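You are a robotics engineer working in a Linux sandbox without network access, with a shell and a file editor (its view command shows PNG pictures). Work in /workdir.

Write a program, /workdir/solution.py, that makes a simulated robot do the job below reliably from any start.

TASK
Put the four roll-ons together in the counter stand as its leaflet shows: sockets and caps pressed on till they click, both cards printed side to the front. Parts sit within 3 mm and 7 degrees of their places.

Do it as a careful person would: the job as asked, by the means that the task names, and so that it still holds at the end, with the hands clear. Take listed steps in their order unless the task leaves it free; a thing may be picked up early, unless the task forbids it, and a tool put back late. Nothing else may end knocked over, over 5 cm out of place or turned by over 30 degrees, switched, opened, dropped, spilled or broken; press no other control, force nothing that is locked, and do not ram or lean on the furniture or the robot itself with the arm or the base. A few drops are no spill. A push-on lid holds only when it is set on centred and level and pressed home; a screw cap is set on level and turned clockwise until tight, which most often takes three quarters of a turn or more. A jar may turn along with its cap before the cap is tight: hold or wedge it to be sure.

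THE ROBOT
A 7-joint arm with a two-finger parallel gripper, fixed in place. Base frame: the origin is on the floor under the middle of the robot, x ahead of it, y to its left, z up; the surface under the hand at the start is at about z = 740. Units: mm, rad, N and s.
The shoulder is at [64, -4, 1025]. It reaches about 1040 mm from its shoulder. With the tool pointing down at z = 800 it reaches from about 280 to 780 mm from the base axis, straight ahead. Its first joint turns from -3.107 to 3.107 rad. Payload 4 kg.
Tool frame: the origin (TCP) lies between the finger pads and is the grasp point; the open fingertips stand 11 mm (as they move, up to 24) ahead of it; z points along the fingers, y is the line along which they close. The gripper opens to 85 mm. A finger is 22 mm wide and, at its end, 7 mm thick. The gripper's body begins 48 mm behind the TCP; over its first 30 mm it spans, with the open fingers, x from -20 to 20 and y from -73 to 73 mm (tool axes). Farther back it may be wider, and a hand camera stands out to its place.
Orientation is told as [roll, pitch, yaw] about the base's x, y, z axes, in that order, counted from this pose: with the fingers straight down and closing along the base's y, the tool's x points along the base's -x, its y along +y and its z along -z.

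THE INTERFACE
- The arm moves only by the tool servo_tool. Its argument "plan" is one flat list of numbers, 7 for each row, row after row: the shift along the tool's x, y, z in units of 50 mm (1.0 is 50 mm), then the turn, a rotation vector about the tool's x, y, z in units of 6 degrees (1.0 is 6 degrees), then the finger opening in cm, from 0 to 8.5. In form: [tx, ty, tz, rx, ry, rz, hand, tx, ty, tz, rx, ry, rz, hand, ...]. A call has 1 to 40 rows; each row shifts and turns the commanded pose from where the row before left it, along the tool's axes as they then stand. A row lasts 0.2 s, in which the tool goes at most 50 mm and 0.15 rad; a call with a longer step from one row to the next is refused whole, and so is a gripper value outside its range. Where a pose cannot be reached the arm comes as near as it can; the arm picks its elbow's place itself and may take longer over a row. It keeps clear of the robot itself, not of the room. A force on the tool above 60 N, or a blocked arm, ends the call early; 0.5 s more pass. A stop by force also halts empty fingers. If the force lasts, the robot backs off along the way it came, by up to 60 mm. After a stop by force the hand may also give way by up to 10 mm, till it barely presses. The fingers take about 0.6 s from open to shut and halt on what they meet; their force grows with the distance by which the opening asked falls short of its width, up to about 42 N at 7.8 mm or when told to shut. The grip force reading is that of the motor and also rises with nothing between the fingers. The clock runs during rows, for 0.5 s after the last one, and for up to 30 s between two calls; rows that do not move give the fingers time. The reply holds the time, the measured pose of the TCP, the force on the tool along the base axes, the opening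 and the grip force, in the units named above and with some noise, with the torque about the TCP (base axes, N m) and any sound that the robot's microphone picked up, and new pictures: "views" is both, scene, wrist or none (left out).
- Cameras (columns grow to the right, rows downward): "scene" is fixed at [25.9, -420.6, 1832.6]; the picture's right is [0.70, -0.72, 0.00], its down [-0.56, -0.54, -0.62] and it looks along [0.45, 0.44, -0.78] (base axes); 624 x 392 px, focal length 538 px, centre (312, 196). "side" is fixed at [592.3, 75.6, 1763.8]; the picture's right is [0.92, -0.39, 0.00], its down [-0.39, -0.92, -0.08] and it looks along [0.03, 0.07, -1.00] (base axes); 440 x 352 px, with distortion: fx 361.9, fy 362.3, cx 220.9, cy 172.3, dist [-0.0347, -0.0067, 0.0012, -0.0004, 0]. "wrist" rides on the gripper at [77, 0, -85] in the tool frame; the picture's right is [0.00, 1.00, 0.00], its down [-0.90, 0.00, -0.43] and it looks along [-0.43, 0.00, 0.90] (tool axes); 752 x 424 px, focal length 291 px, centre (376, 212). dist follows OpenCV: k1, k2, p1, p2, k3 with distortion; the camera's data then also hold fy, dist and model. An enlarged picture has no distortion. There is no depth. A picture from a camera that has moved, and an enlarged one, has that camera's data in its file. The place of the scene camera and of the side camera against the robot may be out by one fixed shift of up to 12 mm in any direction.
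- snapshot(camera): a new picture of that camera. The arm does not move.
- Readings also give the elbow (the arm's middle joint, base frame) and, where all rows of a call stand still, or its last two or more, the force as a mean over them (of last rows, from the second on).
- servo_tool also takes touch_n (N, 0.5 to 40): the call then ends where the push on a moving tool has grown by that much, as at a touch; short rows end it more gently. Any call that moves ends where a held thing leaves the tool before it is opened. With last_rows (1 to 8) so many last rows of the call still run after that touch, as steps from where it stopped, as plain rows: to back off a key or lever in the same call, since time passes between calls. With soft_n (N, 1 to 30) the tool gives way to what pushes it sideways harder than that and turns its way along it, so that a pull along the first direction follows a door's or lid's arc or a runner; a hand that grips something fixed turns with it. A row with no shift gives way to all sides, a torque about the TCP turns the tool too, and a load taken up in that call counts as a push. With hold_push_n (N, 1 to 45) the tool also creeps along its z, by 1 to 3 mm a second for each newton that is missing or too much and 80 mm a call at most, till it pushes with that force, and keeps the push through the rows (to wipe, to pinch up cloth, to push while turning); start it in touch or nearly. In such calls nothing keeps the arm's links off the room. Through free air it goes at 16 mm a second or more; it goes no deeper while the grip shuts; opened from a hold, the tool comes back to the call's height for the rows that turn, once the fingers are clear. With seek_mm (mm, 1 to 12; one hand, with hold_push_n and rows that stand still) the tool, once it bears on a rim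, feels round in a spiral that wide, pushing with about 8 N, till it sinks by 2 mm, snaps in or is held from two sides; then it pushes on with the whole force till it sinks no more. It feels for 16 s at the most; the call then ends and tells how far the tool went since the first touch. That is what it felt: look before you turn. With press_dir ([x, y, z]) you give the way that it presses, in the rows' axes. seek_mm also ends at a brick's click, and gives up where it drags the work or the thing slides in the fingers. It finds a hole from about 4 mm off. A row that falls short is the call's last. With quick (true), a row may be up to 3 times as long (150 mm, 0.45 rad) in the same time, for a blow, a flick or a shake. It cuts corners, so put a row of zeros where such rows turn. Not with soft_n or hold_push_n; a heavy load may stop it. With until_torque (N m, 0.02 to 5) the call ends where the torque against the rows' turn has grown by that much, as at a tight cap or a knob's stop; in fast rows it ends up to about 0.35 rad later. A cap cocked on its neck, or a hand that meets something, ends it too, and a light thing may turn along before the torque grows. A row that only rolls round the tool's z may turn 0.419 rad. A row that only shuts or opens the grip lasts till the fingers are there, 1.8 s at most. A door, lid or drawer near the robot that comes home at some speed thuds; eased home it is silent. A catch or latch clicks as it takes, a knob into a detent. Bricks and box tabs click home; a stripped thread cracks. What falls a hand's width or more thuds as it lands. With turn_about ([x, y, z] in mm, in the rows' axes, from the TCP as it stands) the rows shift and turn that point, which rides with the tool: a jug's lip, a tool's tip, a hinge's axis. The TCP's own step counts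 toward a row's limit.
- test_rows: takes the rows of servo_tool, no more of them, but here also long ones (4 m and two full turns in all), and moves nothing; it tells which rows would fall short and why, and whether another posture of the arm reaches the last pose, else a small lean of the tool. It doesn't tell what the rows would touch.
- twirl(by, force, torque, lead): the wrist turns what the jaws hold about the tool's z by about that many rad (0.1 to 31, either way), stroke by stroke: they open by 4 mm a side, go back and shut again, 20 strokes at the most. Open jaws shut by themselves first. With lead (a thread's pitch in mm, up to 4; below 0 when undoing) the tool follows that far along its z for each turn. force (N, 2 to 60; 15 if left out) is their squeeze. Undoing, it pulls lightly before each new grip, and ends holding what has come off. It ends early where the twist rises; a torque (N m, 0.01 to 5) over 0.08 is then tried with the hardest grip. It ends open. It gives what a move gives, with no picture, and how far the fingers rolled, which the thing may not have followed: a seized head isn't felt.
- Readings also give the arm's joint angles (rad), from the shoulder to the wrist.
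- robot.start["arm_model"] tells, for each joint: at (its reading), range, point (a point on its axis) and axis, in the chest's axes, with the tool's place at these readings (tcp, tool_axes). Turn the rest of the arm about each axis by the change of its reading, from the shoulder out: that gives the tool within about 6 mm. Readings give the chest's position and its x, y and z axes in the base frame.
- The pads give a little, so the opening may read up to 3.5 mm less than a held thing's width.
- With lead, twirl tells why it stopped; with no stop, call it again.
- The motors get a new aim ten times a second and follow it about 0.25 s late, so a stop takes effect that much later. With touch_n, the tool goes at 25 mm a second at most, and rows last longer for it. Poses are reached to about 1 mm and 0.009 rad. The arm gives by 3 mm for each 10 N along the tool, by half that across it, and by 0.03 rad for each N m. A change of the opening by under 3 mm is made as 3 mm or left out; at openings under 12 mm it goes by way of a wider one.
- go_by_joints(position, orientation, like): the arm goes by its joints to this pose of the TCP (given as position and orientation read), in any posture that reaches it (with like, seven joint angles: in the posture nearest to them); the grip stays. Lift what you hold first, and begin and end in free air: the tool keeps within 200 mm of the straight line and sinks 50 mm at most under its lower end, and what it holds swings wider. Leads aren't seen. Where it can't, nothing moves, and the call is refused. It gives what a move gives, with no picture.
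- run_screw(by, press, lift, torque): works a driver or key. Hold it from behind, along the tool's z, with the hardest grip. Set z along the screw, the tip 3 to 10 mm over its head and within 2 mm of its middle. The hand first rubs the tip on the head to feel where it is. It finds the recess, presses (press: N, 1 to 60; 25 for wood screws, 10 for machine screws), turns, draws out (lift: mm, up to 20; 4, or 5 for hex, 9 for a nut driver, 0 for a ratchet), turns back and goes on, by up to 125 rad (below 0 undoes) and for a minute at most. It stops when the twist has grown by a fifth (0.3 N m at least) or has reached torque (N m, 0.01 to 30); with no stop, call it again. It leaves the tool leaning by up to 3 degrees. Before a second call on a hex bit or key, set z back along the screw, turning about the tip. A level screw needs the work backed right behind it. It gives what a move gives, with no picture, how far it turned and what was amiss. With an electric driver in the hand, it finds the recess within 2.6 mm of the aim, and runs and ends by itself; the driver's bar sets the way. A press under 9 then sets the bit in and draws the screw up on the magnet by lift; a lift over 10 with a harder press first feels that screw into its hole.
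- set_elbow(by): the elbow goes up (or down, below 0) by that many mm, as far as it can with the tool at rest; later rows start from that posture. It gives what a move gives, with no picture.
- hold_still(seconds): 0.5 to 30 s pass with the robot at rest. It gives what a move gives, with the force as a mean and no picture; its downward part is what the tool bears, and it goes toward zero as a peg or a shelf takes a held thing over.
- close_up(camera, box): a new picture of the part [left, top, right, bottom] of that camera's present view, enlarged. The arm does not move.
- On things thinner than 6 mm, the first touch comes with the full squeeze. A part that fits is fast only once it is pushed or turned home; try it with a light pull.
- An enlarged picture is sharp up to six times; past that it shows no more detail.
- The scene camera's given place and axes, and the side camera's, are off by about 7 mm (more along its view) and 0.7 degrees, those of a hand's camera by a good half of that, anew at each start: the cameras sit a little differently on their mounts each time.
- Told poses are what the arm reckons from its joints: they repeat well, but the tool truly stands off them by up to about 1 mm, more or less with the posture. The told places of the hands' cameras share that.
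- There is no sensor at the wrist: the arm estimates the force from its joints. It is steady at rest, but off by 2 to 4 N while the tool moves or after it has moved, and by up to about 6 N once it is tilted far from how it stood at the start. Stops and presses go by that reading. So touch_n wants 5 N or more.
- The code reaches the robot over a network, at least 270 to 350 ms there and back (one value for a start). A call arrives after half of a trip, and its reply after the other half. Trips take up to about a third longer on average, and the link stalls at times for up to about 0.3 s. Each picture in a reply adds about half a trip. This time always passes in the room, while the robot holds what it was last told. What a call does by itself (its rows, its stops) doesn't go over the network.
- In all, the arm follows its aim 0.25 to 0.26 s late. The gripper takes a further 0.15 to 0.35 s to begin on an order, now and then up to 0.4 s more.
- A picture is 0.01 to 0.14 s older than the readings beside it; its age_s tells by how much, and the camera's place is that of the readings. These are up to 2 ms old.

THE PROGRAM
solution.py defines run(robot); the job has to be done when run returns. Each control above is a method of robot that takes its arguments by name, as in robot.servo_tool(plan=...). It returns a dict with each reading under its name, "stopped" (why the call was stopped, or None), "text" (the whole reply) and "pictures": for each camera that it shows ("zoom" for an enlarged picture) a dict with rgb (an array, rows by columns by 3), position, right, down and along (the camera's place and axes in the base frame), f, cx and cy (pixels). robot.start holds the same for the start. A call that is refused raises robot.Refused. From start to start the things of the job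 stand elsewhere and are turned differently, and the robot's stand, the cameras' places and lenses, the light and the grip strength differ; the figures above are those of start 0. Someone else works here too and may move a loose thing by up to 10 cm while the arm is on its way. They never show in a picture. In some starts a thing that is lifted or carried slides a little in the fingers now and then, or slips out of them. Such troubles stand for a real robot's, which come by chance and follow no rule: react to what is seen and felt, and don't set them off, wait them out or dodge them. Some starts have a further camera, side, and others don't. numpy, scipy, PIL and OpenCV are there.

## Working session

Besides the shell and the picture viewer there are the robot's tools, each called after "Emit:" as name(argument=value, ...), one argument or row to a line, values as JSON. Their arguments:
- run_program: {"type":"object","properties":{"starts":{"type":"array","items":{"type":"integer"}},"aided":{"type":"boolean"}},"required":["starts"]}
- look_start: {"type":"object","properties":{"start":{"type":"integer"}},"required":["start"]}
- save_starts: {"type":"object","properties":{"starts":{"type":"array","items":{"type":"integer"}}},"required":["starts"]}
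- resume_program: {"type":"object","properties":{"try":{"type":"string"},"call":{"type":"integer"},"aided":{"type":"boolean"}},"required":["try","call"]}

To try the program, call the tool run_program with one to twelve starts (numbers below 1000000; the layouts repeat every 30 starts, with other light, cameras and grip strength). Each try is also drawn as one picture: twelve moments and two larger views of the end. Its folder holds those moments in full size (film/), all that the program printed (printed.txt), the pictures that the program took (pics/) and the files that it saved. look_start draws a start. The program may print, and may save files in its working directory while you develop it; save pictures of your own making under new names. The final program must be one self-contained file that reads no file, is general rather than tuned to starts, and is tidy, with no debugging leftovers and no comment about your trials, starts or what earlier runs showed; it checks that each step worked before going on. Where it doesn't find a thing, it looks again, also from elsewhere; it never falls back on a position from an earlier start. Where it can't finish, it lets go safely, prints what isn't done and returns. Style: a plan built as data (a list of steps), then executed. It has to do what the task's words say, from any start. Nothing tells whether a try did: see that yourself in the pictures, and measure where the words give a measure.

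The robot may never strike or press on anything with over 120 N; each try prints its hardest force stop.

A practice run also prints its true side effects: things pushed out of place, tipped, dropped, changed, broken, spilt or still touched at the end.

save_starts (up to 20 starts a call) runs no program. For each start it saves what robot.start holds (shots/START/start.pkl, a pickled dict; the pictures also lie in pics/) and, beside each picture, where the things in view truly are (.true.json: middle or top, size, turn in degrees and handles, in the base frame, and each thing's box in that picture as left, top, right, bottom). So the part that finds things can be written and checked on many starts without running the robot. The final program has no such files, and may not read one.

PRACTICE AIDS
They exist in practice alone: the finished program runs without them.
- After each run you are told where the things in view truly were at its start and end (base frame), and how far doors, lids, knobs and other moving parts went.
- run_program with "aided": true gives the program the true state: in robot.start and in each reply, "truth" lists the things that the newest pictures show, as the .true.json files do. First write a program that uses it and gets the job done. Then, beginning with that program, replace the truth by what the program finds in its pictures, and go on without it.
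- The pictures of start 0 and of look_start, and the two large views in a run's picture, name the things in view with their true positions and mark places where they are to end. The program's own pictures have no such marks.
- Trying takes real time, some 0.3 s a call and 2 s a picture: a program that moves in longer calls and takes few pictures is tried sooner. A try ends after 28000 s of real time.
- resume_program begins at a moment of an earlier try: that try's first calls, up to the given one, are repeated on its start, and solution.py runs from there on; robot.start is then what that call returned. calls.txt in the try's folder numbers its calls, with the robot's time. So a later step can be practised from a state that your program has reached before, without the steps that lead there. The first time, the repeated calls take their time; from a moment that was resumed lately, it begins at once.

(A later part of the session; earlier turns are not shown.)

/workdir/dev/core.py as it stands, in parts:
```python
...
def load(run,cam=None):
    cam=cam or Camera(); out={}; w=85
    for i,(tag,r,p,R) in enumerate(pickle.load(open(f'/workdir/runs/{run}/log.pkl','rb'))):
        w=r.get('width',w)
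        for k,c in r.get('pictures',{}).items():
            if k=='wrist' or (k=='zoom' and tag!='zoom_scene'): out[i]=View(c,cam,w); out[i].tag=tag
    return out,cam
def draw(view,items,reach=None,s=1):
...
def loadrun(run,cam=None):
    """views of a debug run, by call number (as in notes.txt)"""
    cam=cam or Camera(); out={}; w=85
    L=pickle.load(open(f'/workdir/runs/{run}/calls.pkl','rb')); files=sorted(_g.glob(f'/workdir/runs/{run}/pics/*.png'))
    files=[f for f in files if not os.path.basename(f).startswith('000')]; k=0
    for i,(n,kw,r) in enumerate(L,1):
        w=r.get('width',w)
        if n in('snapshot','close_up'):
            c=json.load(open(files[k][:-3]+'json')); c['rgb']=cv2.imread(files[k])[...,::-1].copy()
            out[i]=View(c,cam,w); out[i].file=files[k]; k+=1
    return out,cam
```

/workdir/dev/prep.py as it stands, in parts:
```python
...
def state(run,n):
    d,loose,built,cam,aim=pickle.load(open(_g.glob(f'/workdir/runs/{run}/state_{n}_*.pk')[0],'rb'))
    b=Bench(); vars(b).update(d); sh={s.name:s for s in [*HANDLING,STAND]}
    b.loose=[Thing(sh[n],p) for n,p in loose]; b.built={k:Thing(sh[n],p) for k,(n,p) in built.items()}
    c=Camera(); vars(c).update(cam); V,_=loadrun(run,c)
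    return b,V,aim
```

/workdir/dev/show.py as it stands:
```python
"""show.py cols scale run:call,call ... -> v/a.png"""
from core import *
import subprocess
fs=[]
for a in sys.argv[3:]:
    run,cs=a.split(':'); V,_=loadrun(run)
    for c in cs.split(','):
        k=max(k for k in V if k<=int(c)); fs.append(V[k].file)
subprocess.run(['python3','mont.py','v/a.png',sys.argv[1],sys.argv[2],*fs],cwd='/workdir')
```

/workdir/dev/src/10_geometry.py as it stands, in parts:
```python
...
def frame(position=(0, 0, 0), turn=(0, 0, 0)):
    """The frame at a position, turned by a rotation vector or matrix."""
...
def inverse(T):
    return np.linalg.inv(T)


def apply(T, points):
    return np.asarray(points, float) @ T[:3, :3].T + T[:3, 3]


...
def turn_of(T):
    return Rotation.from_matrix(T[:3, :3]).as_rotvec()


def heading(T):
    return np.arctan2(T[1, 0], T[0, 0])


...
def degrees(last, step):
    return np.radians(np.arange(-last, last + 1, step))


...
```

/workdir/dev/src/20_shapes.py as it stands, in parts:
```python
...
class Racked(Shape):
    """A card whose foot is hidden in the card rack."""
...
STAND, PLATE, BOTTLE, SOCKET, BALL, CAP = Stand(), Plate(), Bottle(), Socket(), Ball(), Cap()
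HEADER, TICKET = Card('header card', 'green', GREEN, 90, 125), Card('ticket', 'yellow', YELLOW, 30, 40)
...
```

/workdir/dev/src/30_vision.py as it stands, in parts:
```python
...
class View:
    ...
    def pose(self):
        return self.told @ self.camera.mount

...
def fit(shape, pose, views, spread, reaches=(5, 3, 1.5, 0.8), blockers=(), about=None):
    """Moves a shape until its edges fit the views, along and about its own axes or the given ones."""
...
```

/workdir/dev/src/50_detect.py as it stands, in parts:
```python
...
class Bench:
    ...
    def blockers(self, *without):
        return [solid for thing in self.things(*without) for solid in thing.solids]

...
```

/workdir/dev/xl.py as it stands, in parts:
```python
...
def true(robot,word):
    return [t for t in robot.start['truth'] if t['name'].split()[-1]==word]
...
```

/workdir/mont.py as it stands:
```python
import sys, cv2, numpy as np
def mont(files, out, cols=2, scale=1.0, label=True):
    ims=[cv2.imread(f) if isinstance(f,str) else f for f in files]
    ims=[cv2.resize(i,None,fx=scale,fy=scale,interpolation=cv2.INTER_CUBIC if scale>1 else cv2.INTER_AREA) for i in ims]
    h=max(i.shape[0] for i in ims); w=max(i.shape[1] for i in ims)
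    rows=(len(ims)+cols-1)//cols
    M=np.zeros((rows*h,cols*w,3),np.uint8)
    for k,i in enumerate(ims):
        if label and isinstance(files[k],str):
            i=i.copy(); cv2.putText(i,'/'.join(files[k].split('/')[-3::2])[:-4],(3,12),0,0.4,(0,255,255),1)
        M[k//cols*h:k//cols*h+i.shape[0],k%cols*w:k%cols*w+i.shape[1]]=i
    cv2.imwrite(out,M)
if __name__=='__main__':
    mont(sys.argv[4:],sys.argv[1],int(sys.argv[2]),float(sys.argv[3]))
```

```bash
cd /workdir/runs; for d in 01[4-9]* 02*; do [ -f $d/notes.txt ] && awk -v d=$d '/==== header/{f=1} /==== ticket/{f=0} f&&/choose/{c=$0; sub(/.*\] \[/,"[",c)} f&&/ gap /{g=g" "$3} f&&/seated/&&!s{s=$0; sub(/.*seated/,"",s)} END{if(g) print d, c, "gaps",g,"|",s}' $d/notes.txt; done; cd ../dev;  python3 show.py 2 1 027_start21:849,850,862,914
```

```text
014_start0 [-176.9   45.1    0.2] gaps  1.7 |  0.95 88 [-0.6 -1.3 -0.6] [ 0.7  0.  -0.1]
016_start2 [ 0.1 44.9 -2.3] gaps  11.6 11.8 13.1 12.3 14.0 12.6 12.6 12.6 12.8 12.1 | 
017_start11 [-192.7   13.9   -5.9] gaps  -1.6 |  0.97 96 [ 0.3 -0.   0.2] [ 0.9  0.  -0. ]
017_start12 [-171.6   44.7    3.9] gaps  -0.0 |  0.96 68 [-0.  -0.3  0.1] [ 1.2  0.  -0. ]
017_start8 [-181.7   29.9   -3.4] gaps  2.0 |  0.92 95 [-0.5 -0.5 -0.4] [ 1.4  0.  -0.1]
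019_start4 [-182.7   15.2   11.9] 3 15 gaps  3.7 |  0.89 111 [0.3 0.3 0.9] [ 0.2 -0.   0.3]
020_start1 [-3.3  0.5  6.5] 3 9 gaps  2.3 |  0.97 132 [ 0.5 -0.  -0.4] [ 0.1 -0.  -0.1]
020_start10 [-172.3    0.3   -2.3] 3 0 gaps  -0.3 |  1.0 128 [ 0.  -0.3  0.3] [-0.1 -0.   0. ]
020_start8 [-182.7   15.1    2.8] 3 6 gaps  -0.6 |  0.88 126 [0.3 0.5 0.5] [0.3 0.  0.1]
027_start21 [-184.3   15.5    2.2] 3 6 gaps  13.1 11.9 14.2 10.6 14.0 9.2 14.6 13.8 11.4 11.4 11.6 11.9 16.9 8.8 |  0.95 119 [-1.9 -0.5  0.8] [ 0.2 -0.   0.1]
```

View /workdir/v/a.png

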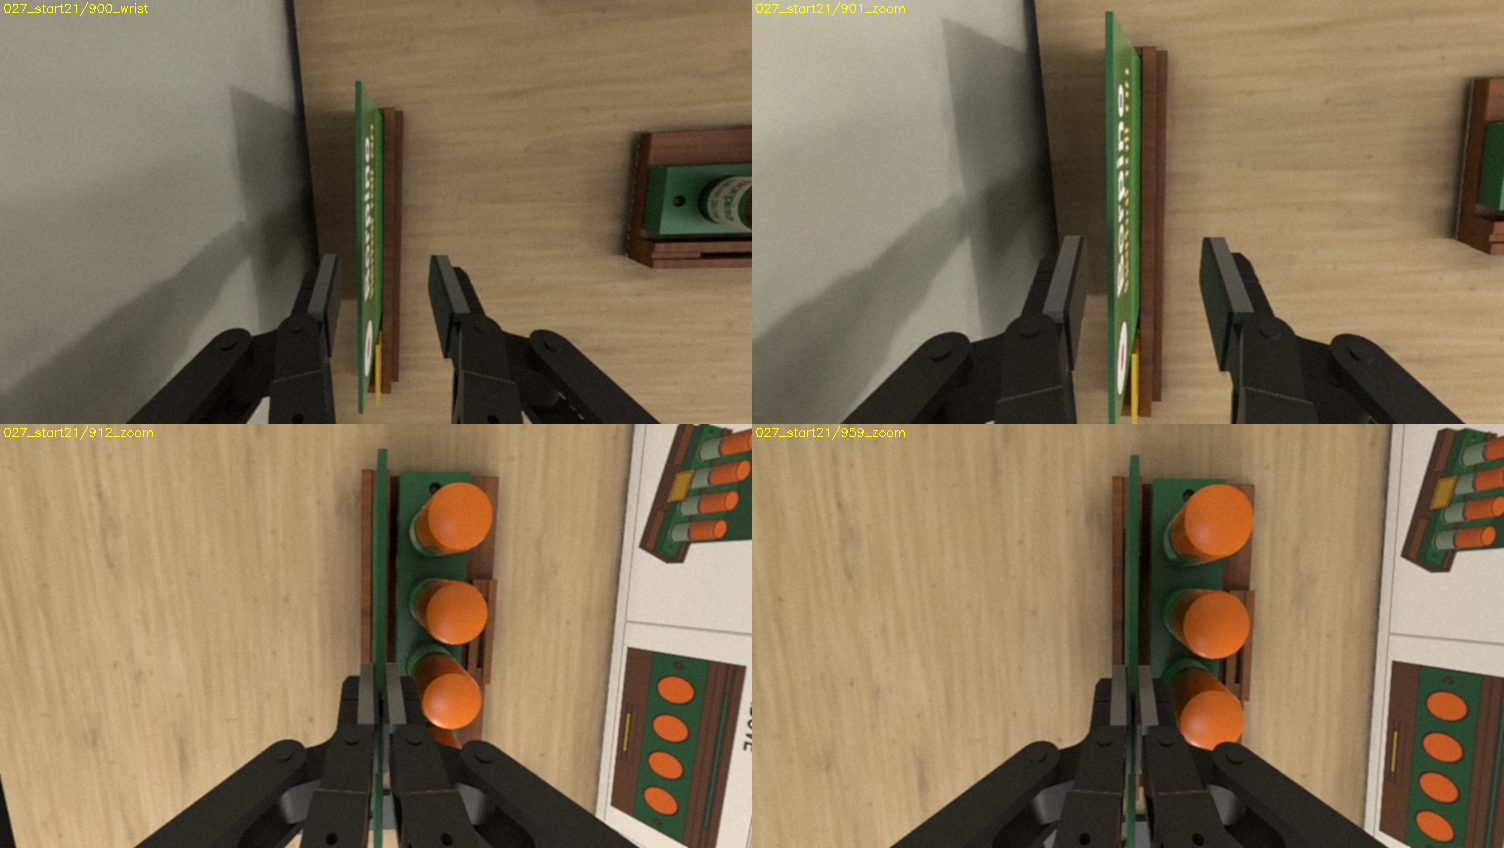

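```bash
cd /workdir/dev; sed -i "s#files=sorted(_g.glob(f'/workdir/runs/{run}/pics/\*.png'))#files=sorted(_g.glob(f'/workdir/runs/{run}/pics/*.png'),key=lambda f:int(os.path.basename(f).split('_')[0]))#" core.py; cat > t32.py <<'E'
from prep import *
b,V,aim=state('027_start21',881); st=b.built['stand']
ims=[]
for n in (849,850):
    v=V[n]; items=[(STAND,st.pose)]
    if n==850:
        seat=st.pose@frame((0,45,16)); 
        p=seat@frame((0,0,36)); f=fit(HEADER,p,[v],(3,2,3,0.01,0.05,0.01),(8,5,3,1.5,0.8,0.5)); print(f.share,inverse(seat)@f.pose); items=[(HEADER,f.pose)]
    im=draw(v,items,1,3); ims.append(im[:1000,800:1550])
cv2.imwrite('../v/a.png',np.hstack(ims))
L=pickle.load(open('/workdir/runs/027_start21/calls.pkl','rb'))
for i in range(847,914):
    n,kw,r=L[i-1]
    if n=='servo_tool': print(i,apply(inverse(st.pose),r['position']).round(1),r['ft_force'],r['moment'],(r['stopped'] or '')[:50])
E
python3 t32.py
```

```text
0.9747899159663865 [[ 1.    -0.004 -0.018  1.314]
 [ 0.004  1.    -0.004  0.491]
 [ 0.018  0.004  1.    36.365]
 [ 0.     0.     0.     1.   ]]
847 [ -2.6  44.9 178.4] [1.1, 1.3, -1.5] [-0.27, 0.17, 0.02] 
851 [ -1.3  44.4 163. ] [2.2, 0.3, -1.6] [-0.17, 0.28, 0.09] 
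852 [ -1.   44.6 154.8] [1.0, 0.7, -2.6] [-0.17, 0.13, 0.08] stopped in row 6: the force on the tool changed by
853 [ -1.6  45.1 163.5] [1.9, -0.6, -1.8] [0.11, 0.17, -0.14] 
855 [ -1.2  44.8 160.8] [1.6, 0.6, -1.7] [-0.04, 0.13, 0.07] 
856 [ -2.1  44.3 151.9] [2.0, -0.1, -1.5] [0.08, 0.13, 0.12] stopped in row 6: the force on the tool changed by
857 [ -1.3  46.2 161.2] [1.3, -0.1, -0.7] [-0.02, -0.02, -0.11] 
859 [  1.9  45.6 162.9] [2.2, -0.6, -1.4] [0.06, 0.13, 0.05] 
860 [  1.9  45.  155.9] [0.3, -0.2, -0.7] [0.03, -0.02, 0.05] stopped in row 5: the force on the tool changed by
861 [  2.5  45.7 162.7] [1.1, -1.8, -2.5] [0.34, 0.08, -0.06] 
863 [ -3.2  45.8 162. ] [0.9, -0.2, -1.5] [0.02, 0.07, 0.04] 
864 [ -2.6  44.9 151.9] [2.2, -0.2, -0.9] [0.05, 0.23, 0.07] stopped in row 6: the force on the tool changed by
865 [ -5.   45.3 162.9] [2.6, 0.0, -2.5] [-0.01, 0.3, -0.1] 
867 [  4.1  45.6 162.2] [0.6, -0.2, -1.7] [0.06, -0.06, 0.02] 
868 [  3.7  44.5 155.4] [1.2, -0.7, -1.8] [0.11, 0.14, -0.01] stopped in row 6: the force on the tool changed by
869 [  5.3  45.8 162.1] [1.0, 1.2, -2.1] [-0.16, 0.06, -0.18] 
871 [ -5.6  45.7 162.9] [1.1, 0.7, -1.0] [-0.09, 0.28, -0.07] 
872 [ -5.9  45.6 150.8] [1.9, 1.1, -1.5] [-0.14, 0.15, -0.02] stopped in row 8: the force on the tool changed by
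873 [ -6.7  44.9 162.9] [1.3, -0.1, -1.7] [0.1, 0.14, -0.17] 
875 [  7.6  45.3 162.4] [1.8, -0.5, -2.5] [0.07, 0.03, -0.01] 
876 [  7.4  44.7 155.8] [1.4, -0.2, -0.1] [0.09, 0.12, 0.01] stopped in row 5: the force on the tool changed by
877 [  7.1  45.5 161.6] [0.8, -0.2, -1.8] [-0.01, -0.03, -0.13] 
879 [-10.1  45.1 161.1] [1.3, 0.4, -1.7] [-0.02, 0.19, -0.07] 
880 [-10.2  45.2 154.5] [2.1, 0.3, -0.7] [-0.15, 0.12, 0.07] stopped in row 6: the force on the tool changed by
881 [-11.1  45.4 161.6] [0.8, -0.4, -1.9] [0.03, 0.01, -0.03] 
882 [-11.1  45.5 161.6] [0.7, -0.5, -2.0] [0.04, -0.02, -0.01] 
883 [-11.5  45.  206.5] [1.1, 0.8, -3.1] [-0.08, 0.11, -0.03] 
884 [-133.8   56.4  320.1] [1.5, 0.5, -1.9] [-0.15, 0.15, 0.04] 
886 [ -3.3  45.1 176.4] [2.6, -0.8, -1.5] [0.14, 0.23, 0.19] 
889 [ -3.5  44.7 161.1] [1.2, 1.5, -1.8] [-0.12, 0.12, 0.07] 
890 [ -3.5  44.7 151.4] [2.0, -0.2, -0.8] [0.18, 0.29, 0.15] stopped in row 6: the force on the tool changed by
891 [ -2.2  45.2 160.4] [2.2, -0.3, -2.2] [-0.02, 0.23, -0.11] 
893 [ -2.2  45.2 160.5] [2.0, -0.2, -2.3] [-0.02, 0.21, -0.1] 
894 [ -2.6  44.3 151.4] [1.3, 0.5, -1.8] [0.08, 0.06, 0.03] stopped in row 6: the force on the tool changed by
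895 [ -2.6  45.1 159.9] [2.1, 0.5, -2.6] [-0.08, 0.16, 0.05] 
897 [  0.4  44.9 160. ] [1.6, -0.4, -2.2] [0.06, -0.04, 0.0] 
898 [ -0.   44.5 151.3] [0.9, -0.9, -1.3] [0.24, 0.03, 0.11] stopped in row 6: the force on the tool changed by
899 [  1.5  45.8 160.5] [2.8, 0.6, -1.9] [-0.03, 0.16, 0.0] 
901 [ -3.7  44.9 162.3] [1.5, 0.6, -2.7] [-0.12, 0.19, -0.05] 
902 [ -3.8  44.8 153.3] [3.5, 0.2, -1.8] [-0.08, 0.4, 0.16] stopped in row 5: the force on the tool changed by
903 [ -4.2  46.1 162.4] [2.0, -0.8, -2.7] [0.13, 0.18, -0.05] 
905 [  4.7  45.3 161.1] [1.3, 0.4, -3.0] [-0.08, 0.11, 0.07] 
906 [  5.   44.7 157.3] [1.5, -0.6, -1.5] [0.09, 0.25, 0.12] stopped in row 4: the force on the tool changed by
907 [  5.7  45.3 161. ] [1.9, -0.2, -3.3] [0.1, 0.2, 0.04] 
909 [ -6.4  44.7 162.7] [2.5, 0.4, -0.8] [-0.06, 0.35, 0.08] 
910 [ -6.1  45.1 150.5] [0.6, -0.2, -2.4] [-0.01, 0.0, 0.04] stopped in row 8: the force on the tool changed by
911 [ -6.9  45.2 149.8] [2.0, 1.1, -1.1] [-0.21, 0.22, 0.14] 
912 [ -7.2  45.4 160.5] [2.8, 0.9, -1.7] [-0.15, 0.28, -0.08] 
913 [ -7.   45.1 166.9] [1.2, 0.3, -1.1] [-0.09, 0.06, -0.11] 
```

View /workdir/v/a.png

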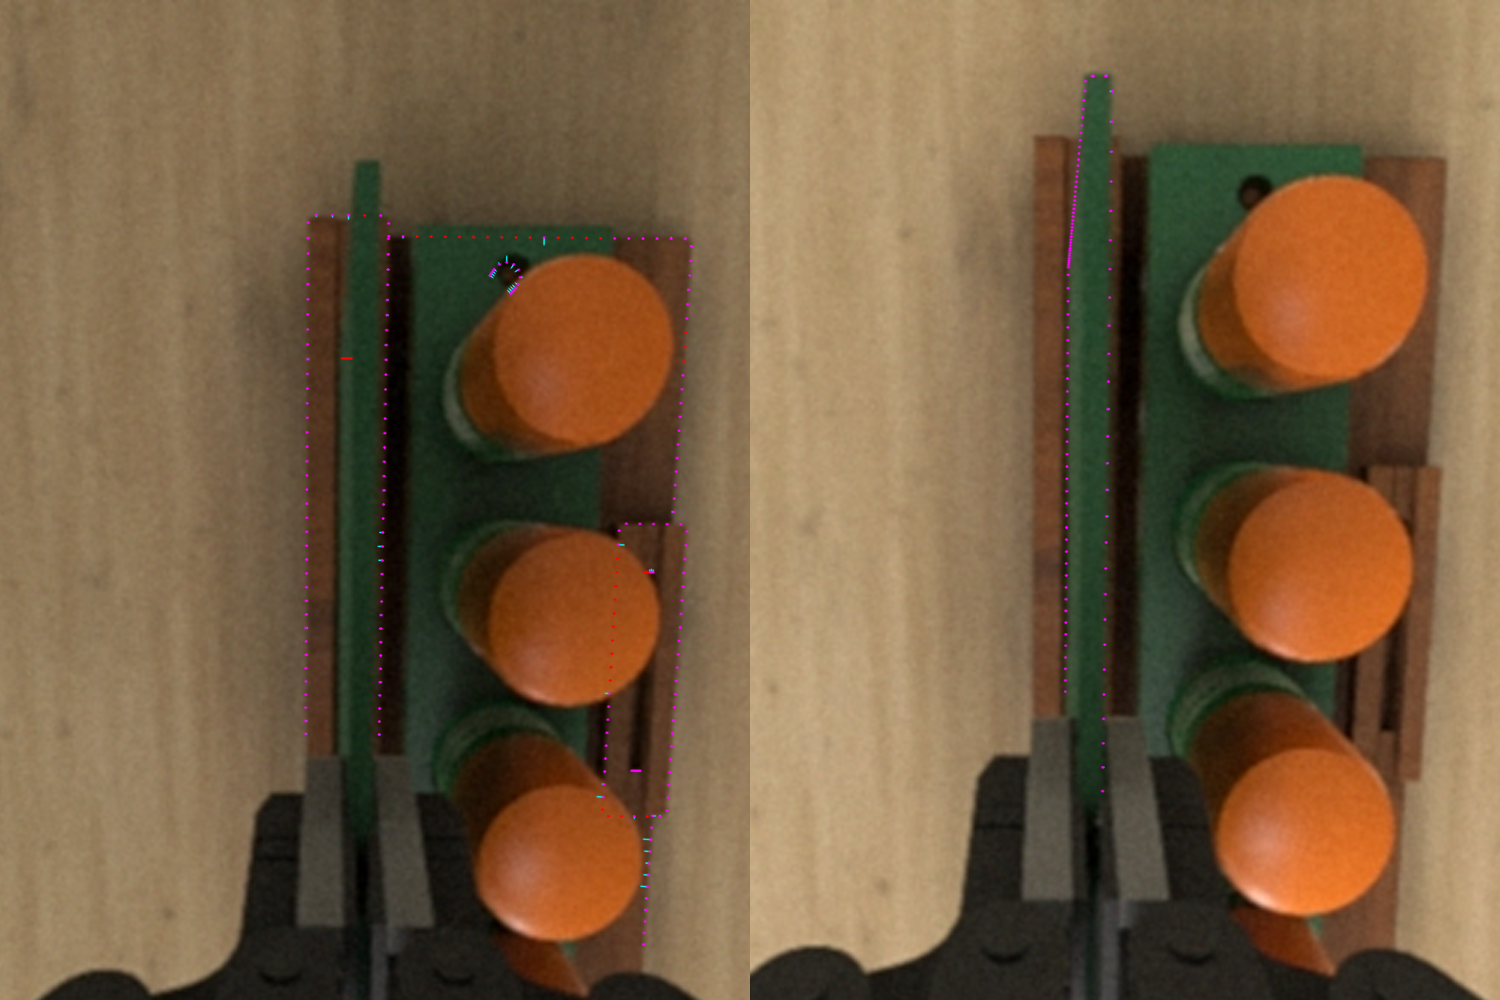

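```bash
cd /workdir/runs/027_start21; ls; ls film | tail -5; cat printed.txt | tail; for f in *.json *.txt; do echo $f; done; head -c 600 calls.txt
```

```text
calls.pkl
calls.txt
film
film.png
notes.txt
pics
printed.txt
solution.py
state_190_trouble.pk
state_341_trouble.pk
state_485_trouble.pk
state_604_trouble.pk
state_65_trouble.pk
state_672_trouble.pk
state_881_trouble.pk
07_958s.png
08_1183s.png
09_1458s.png
10_1704s.png
11_2020s.png
bottle 2: injected slip
socket 2: injected slip
socket 3: the socket does not go in
socket 4: no such part can be reached
ball 4: injected slip
cap 2: injected slip
header card: the header card does not go in
All steps are done.
*.json
calls.txt
notes.txt
printed.txt
1 3.5 s set_elbow
2 9.9 s servo_tool
3 10.9 s servo_tool
4 11.2 s snapshot
5 14.6 s servo_tool
6 14.9 s snapshot
7 17.6 s servo_tool
8 18.0 s snapshot
9 20.7 s servo_tool
10 21.0 s snapshot
11 23.7 s servo_tool
12 24.0 s snapshot
13 26.3 s servo_tool
14 26.6 s snapshot
15 29.5 s servo_tool
16 29.8 s snapshot
17 32.8 s servo_tool
18 33.1 s snapshot
19 36.1 s servo_tool
20 37.5 s set_elbow
21 37.8 s snapshot
22 40.0 s servo_tool
23 40.3 s snapshot
24 43.2 s servo_tool
25 43.5 s snapshot
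26 46.4 s servo_tool
27 46.7 s snapshot
28 49.6 s servo_tool
29 49.9 s snapshot
30 60.5 s servo_tool
31 60.8 s
```

View /workdir/runs/027_start21/film.png

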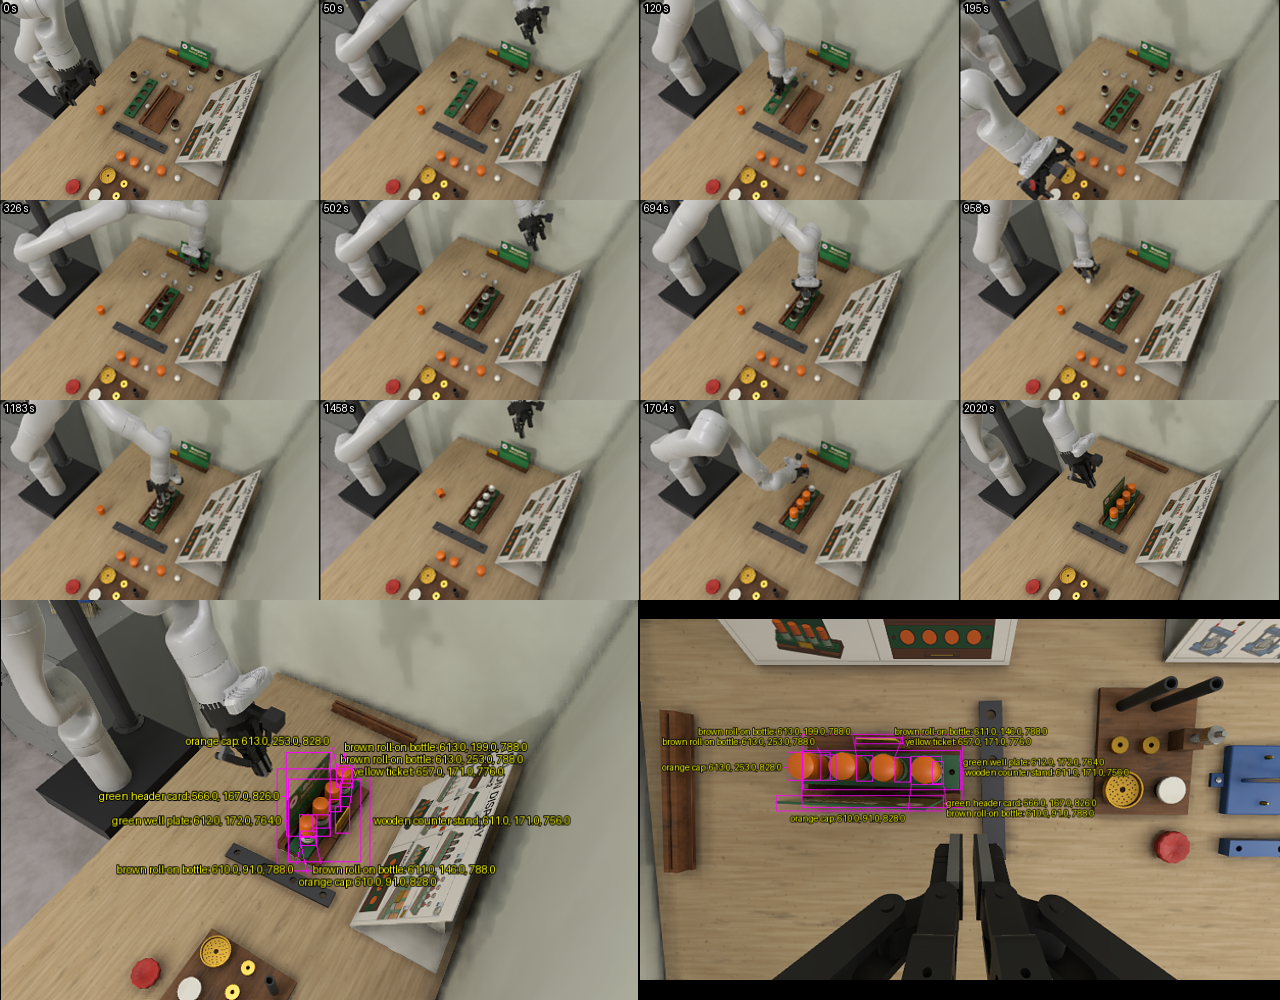

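```bash
cd /workdir; python3 - <<'E'
import cv2, numpy as np
ims=[cv2.imread(f'runs/{r}/film.png')[600:,:] for r in ('020_start10','020_start8')]
cv2.imwrite('v/a.png',np.vstack(ims))
E
grep -h -o '"[^"]*header[^}]*}' shots/0/*.true.json shots/0/pics/*.true.json 2>/dev/null| head -3; python3 - <<'E'
import json,glob
for f in glob.glob('/workdir/shots/21/**/*.true.json',recursive=True)[:1]:
    d=json.load(open(f))
    for t in (d if isinstance(d,list) else d.get('things',d)): 
        if 'card' in str(t) or 'ticket' in str(t) or 'stand' in str(t): print(t)
E
```

```text
"green header card", "centre": [678.0, 467.0, 810.0], "size": [180.0, 3.0, 125.0], "yaw": 2.0, "tilt": 2, "foot_top_z": [748.0, 873.0], "box": [218, 93, 272, 157]}
"green header card", "centre": [678.0, 467.0, 810.0], "size": [180.0, 3.0, 125.0], "yaw": 2.0, "tilt": 2, "foot_top_z": [748.0, 873.0], "box": [162, 34, 225, 79]}
"green header card", "centre": [678.0, 467.0, 810.0], "size": [180.0, 3.0, 125.0], "yaw": 2.0, "tilt": 2, "foot_top_z": [748.0, 873.0], "box": [463, 308, 500, 424]}
{'name': 'wooden counter stand', 'centre': [611.0, 171.0, 756.0], 'size': [256.0, 112.0, 32.0], 'yaw': 89.0, 'tilt': 0, 'foot_top_z': [740.0, 772.0], 'box': [452, 204, 640, 274]}
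{'name': 'green header card', 'centre': [609.0, 528.0, 810.0], 'size': [180.0, 3.0, 125.0], 'yaw': -4.0, 'tilt': 2, 'foot_top_z': [748.0, 873.0], 'box': [732, 261, 752, 300]}
{'name': 'yellow ticket', 'centre': [475.0, 534.0, 768.0], 'size': [60.0, 3.0, 40.0], 'yaw': -4.0, 'tilt': 0, 'foot_top_z': [748.0, 788.0]}
```

View /workdir/v/a.png

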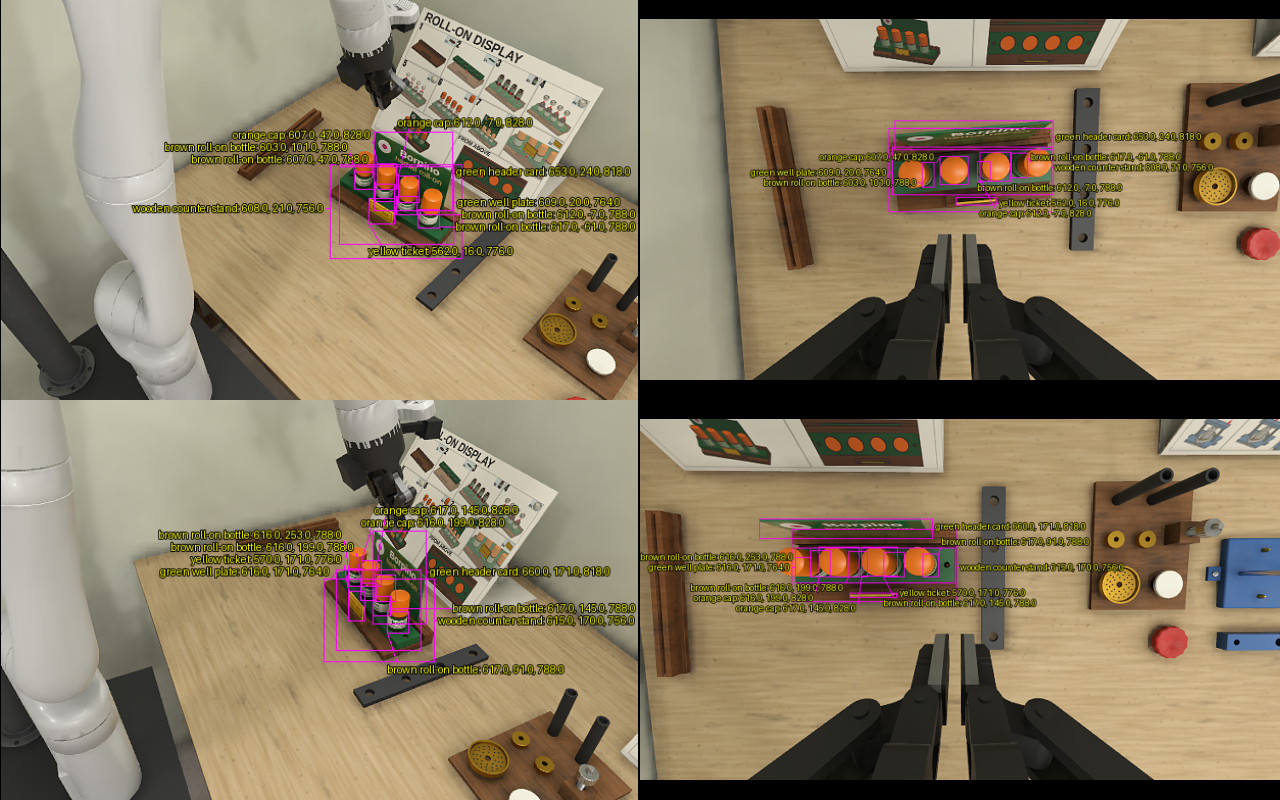

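```bash
cd /workdir; cd dev; cat > t32.py <<'E'
from prep import *
b,V,aim=state('027_start21',881); st=b.built['stand']
seat=st.pose@frame((0,45,16)); 
print([k for k in V if k>830])
ims=[]
for ns in ((937,),(945,),(923,),(885,)):
    vs=[V[max(k for k in V if k<=n)] for n in ns]
    ims.append(vs[0].rgb[...,::-1])
cv2.imwrite('../v/a.png',np.vstack([np.hstack(ims[:2]),np.hstack(ims[2:])]))
E
python3 t32.py; ls ../runs/027_start21/film
```

```text
[832, 834, 835, 838, 839, 846, 849, 850, 854, 858, 862, 866, 870, 874, 878, 885, 887, 888, 892, 896, 900, 904, 908, 915, 918, 920, 922, 923, 927, 928, 933, 937, 938, 945]
00_0s.png
01_50s.png
02_120s.png
03_195s.png
04_326s.png
05_502s.png
06_694s.png
07_958s.png
08_1183s.png
09_1458s.png
10_1704s.png
11_2020s.png
```

View /workdir/v/a.png

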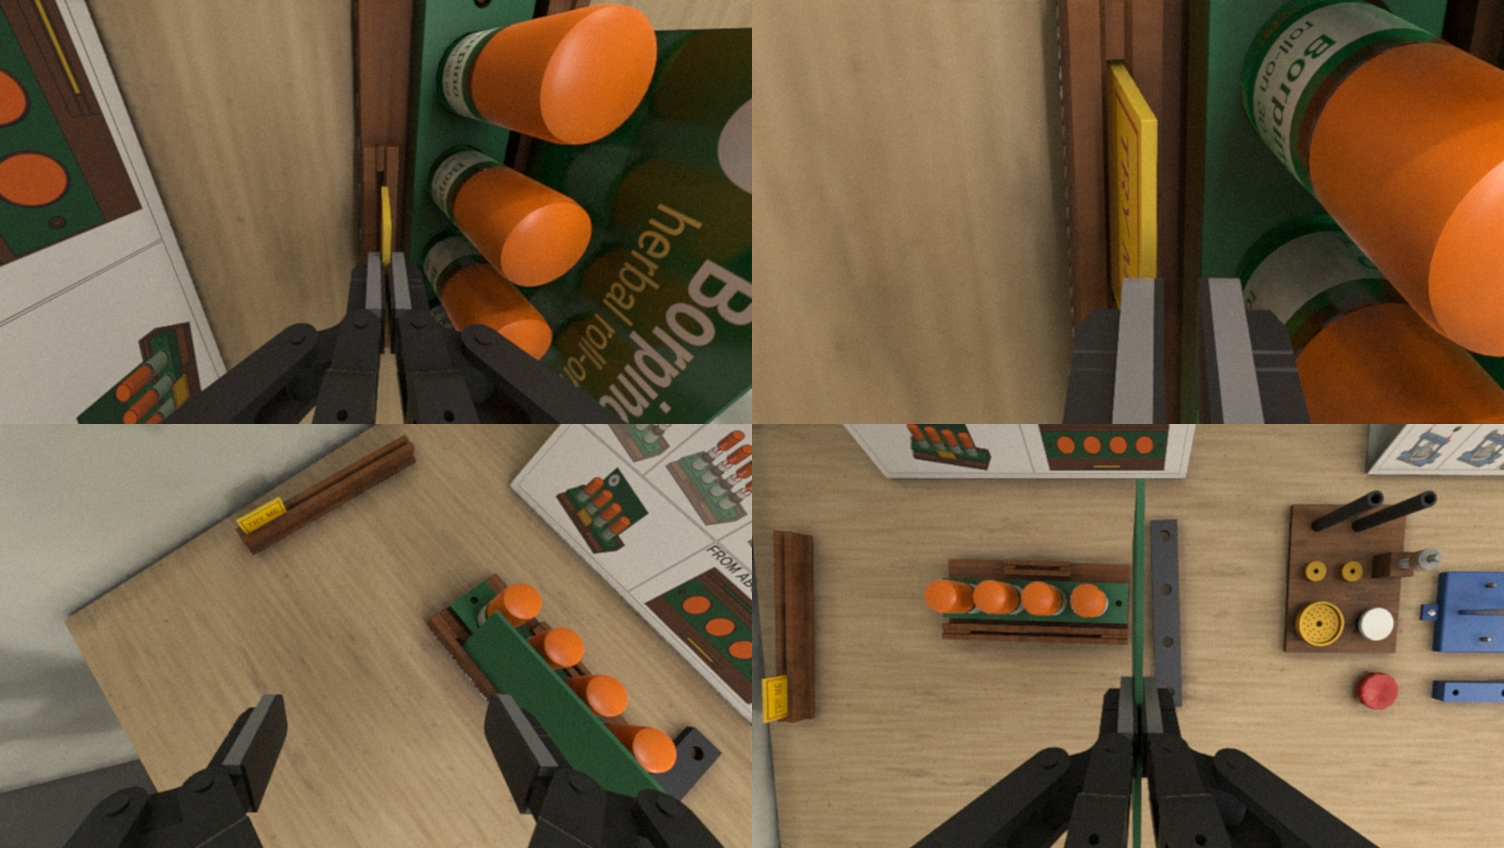

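View /workdir/runs/027_start21/film/11_2020s.png

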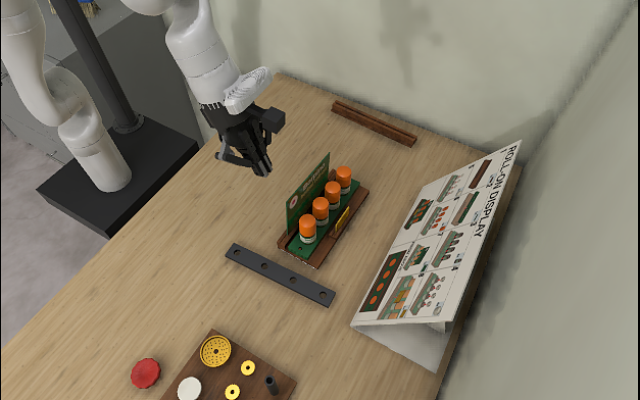

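```bash
cd /workdir/dev; cat > t32.py <<'E'
from prep import *
b,V,aim=state('027_start21',881); st=b.built['stand']
seat=st.pose@frame((0,45,16)); 
bl=b.blockers(st)+[(s,st.pose) for s in STAND.screens]
for a in (0,0.09,-0.09):
    f=fit(HEADER,seat@frame((0,0,8*(a!=0)),a*Y),[V[923],V[937]],(3,1,3,0.02,0.05,0.01),(5,3,1.5,0.8),bl)
    T=inverse(seat)@f.pose; print(a,f.share,f.seen,T[:3,3],np.degrees(turn_of(T)))
print(st.pose[:3,3],np.degrees(heading(st.pose)))
card=[t for t in b.loose if t.shape is HEADER]; print(card)
for ns in ((832,),(834,),(832,834),(832,834,835),(838,839),(832,834,835,838,839)):
    p=frame((607.5,524.5,747),np.radians([-0.4,4.1,176.1]))@frame(turn=np.pi*Z)
    f=fit(Racked(HEADER),p,[V[n] for n in ns],(6,6,3,0.05,0.01,0.05),(8,5,3,1.5,0.8))
    T=inverse(p)@f.pose; print(ns,round(f.share,2),f.pose[:3,3],T[:3,3],np.degrees(turn_of(T)), np.degrees(np.arcsin(f.pose[2,0])))
ims=[draw(V[n],[(Racked(HEADER),f.pose)],1.5) for n in (832,834,835,839)]
cv2.imwrite('../v/a.png',np.vstack([np.hstack(ims[:2]),np.hstack(ims[2:])]))
E
python3 t32.py; grep -B3 -A3 "==== header card 0" ../runs/027_start21/notes.txt | cut -c1-150
```

```text
0 0.7522123893805309 113 [-11.38   -0.591   2.466] [1.108 4.315 0.261]
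0.09 0.5945945945945946 111 [ 2.112 -0.095  6.515] [-0.001  5.92  -0.504]
-0.09 0.41025641025641024 117 [-2.144 -0.778  9.235] [ 0.45  -2.421  0.208]
[610.079 172.229 739.773] 88.44024086466574
[]
(832,) 0.99 [607.331 524.555 747.352] [-0.17   0.028  0.355] [0.105 0.468 0.12 ] -0.12333537206204173
(834,) 0.79 [607.249 524.561 747.106] [-0.253  0.04   0.109] [-0.025  0.191  0.048] 0.15607066299859412
(832, 834) 0.89 [607.322 524.488 746.738] [-0.178 -0.012 -0.262] [-0.062  0.443  0.061] -0.09614624089707366
(832, 834, 835) 0.89 [607.292 524.403 746.696] [-0.203 -0.096 -0.308] [-0.111  0.455  0.062] -0.10838902421684342
(838, 839) 0.98 [607.486 524.603 746.844] [-0.022  0.109 -0.151] [-0.069  0.352  0.12 ] -0.007482425358581523
(832, 834, 835, 838, 839) 0.93 [607.295 524.474 746.682] [-0.205 -0.024 -0.319] [-0.107  0.435  0.087] -0.08958411065795346
 821 travel 1.5 5 [612.1 251.7 881.5] [-285.    0.    0.]
 823 top [0.4 0.6 1.7]
 824 press 20 ['snap']
 826 ==== header card 0
 827 travel 0.0 5 [680.9 389.8 934.4] [-136.1   14.9   14.3]
 830 travel 0.0 5 [503.9 427.5 928.8] [-136.1   21.9   21.1]
 832 travel 0.0 5 [576.9 497.8 934.4] [-136.1   14.9   14.3]
```

View /workdir/v/a.png

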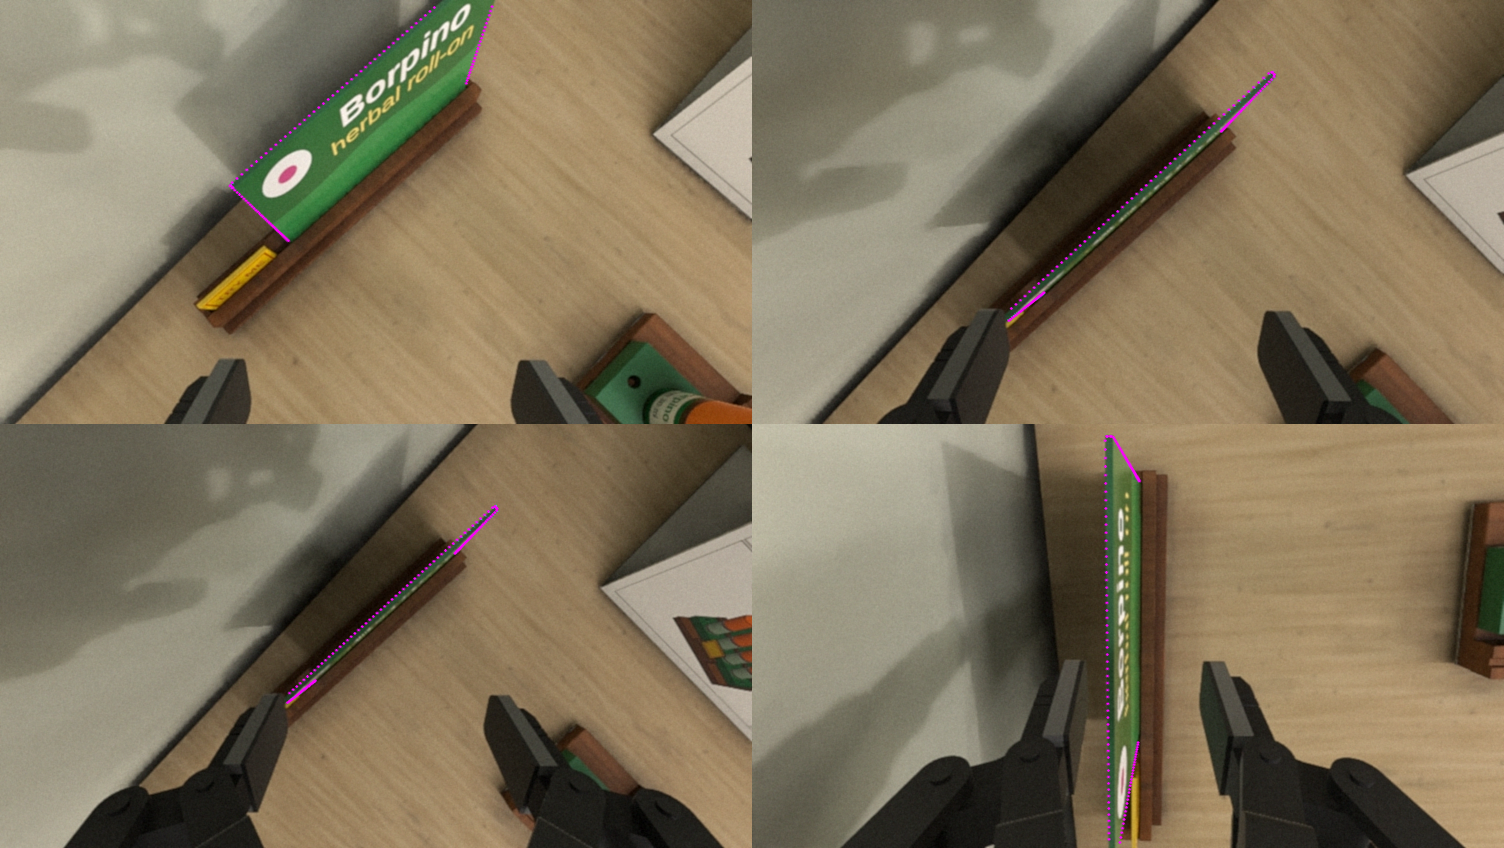

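```bash
cd /workdir/runs; for d in 01[4-9]* 02*; do [ -f $d/notes.txt ] && awk -v d=$d '/==== ticket/{f=1} /==== withd/{f=0} f&&/choose/{c=$0; sub(/.*\] \[/,"[",c)} f&&/ gap /{g=g" "$3} f&&/ top /{s=s" "$3} END{if(g) print d, c, "gaps",g,"| tops",s}' $d/notes.txt; done; cat ../dev/lint.py | head -30
```

```text
017_start11 [-13.7 -15.8  -1.2] gaps  -1.1 | tops  0.4
017_start12 [-172.9    0.2   -1. ] gaps  2.7 | tops  -5.3 -5.4 -5.5 6.3 -5.7 0.8
017_start8 [-2.1 -0.   2.6] gaps  3.9 11.8 12.1 5.8 14.3 13.0 14.3 15.8 17.2 13.8 | tops 
019_start4 [-1.1  0.4 16.1] 3 21 gaps  -0.8 | tops  1.1
020_start1 [-3.7  0.7  9.1] 3 12 gaps  -0.2 | tops  -0.2
020_start10 [ 7.6  0.2 -1.4] 3 0 gaps  -1.2 | tops  -4.8 6.4 -5.6 -5.5 -5.6 -5.5 6.6 -5.6 -0.6
020_start8 [-182.2    0.1    4.7] 3 6 gaps  0.4 | tops  -5.8 -6.1 0.6
027_start21 [-4.1  0.8  8.6] 3 9 gaps  0.7 | tops  0.4
"""undefined / unused names in solution.py"""
import ast,builtins,sys,re,collections
src=open(sys.argv[1] if len(sys.argv)>1 else '/workdir/solution.py').read(); t=ast.parse(src)
stores=set(); loads=collections.Counter(); attrs=collections.Counter(); defs=[]
for n in ast.walk(t):
    if isinstance(n,ast.Name): (loads.update([n.id]) if isinstance(n.ctx,ast.Load) else stores.add(n.id))
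    elif isinstance(n,(ast.FunctionDef,ast.ClassDef)): stores.add(n.name); defs.append(n.name)
    elif isinstance(n,ast.arg): stores.add(n.arg)
    elif isinstance(n,ast.alias): stores.add(n.asname or n.name); defs.append(n.asname or n.name)
    elif isinstance(n,ast.ExceptHandler) and n.name: stores.add(n.name)
    elif isinstance(n,ast.Attribute): (attrs.update([n.attr]) if isinstance(n.ctx,ast.Load) else defs.append(n.attr))
print('undefined',[n for n in loads if n not in stores and not hasattr(builtins,n)])
print('unused',sorted({n for n in list(stores)+defs if n not in loads and n not in attrs and not n.startswith('__')}))
for f in ast.walk(t):
    if isinstance(f,ast.FunctionDef):
        st={n.id for n in ast.walk(f) if isinstance(n,ast.Name) and isinstance(n.ctx,ast.Store)}|{a.arg for a in f.args.args}
        ld={n.id for n in ast.walk(f) if isinstance(n,ast.Name) and isinstance(n.ctx,ast.Load)}
        if st-ld-{'self','_'}: print('  local',f.name,st-ld-{'self','_'})
own=set(defs)|stores
print('self attrs unknown',sorted({m for m in re.findall(r'(?:self|arm|bench|thing)\.(\w+)',src) if m not in own}))
```

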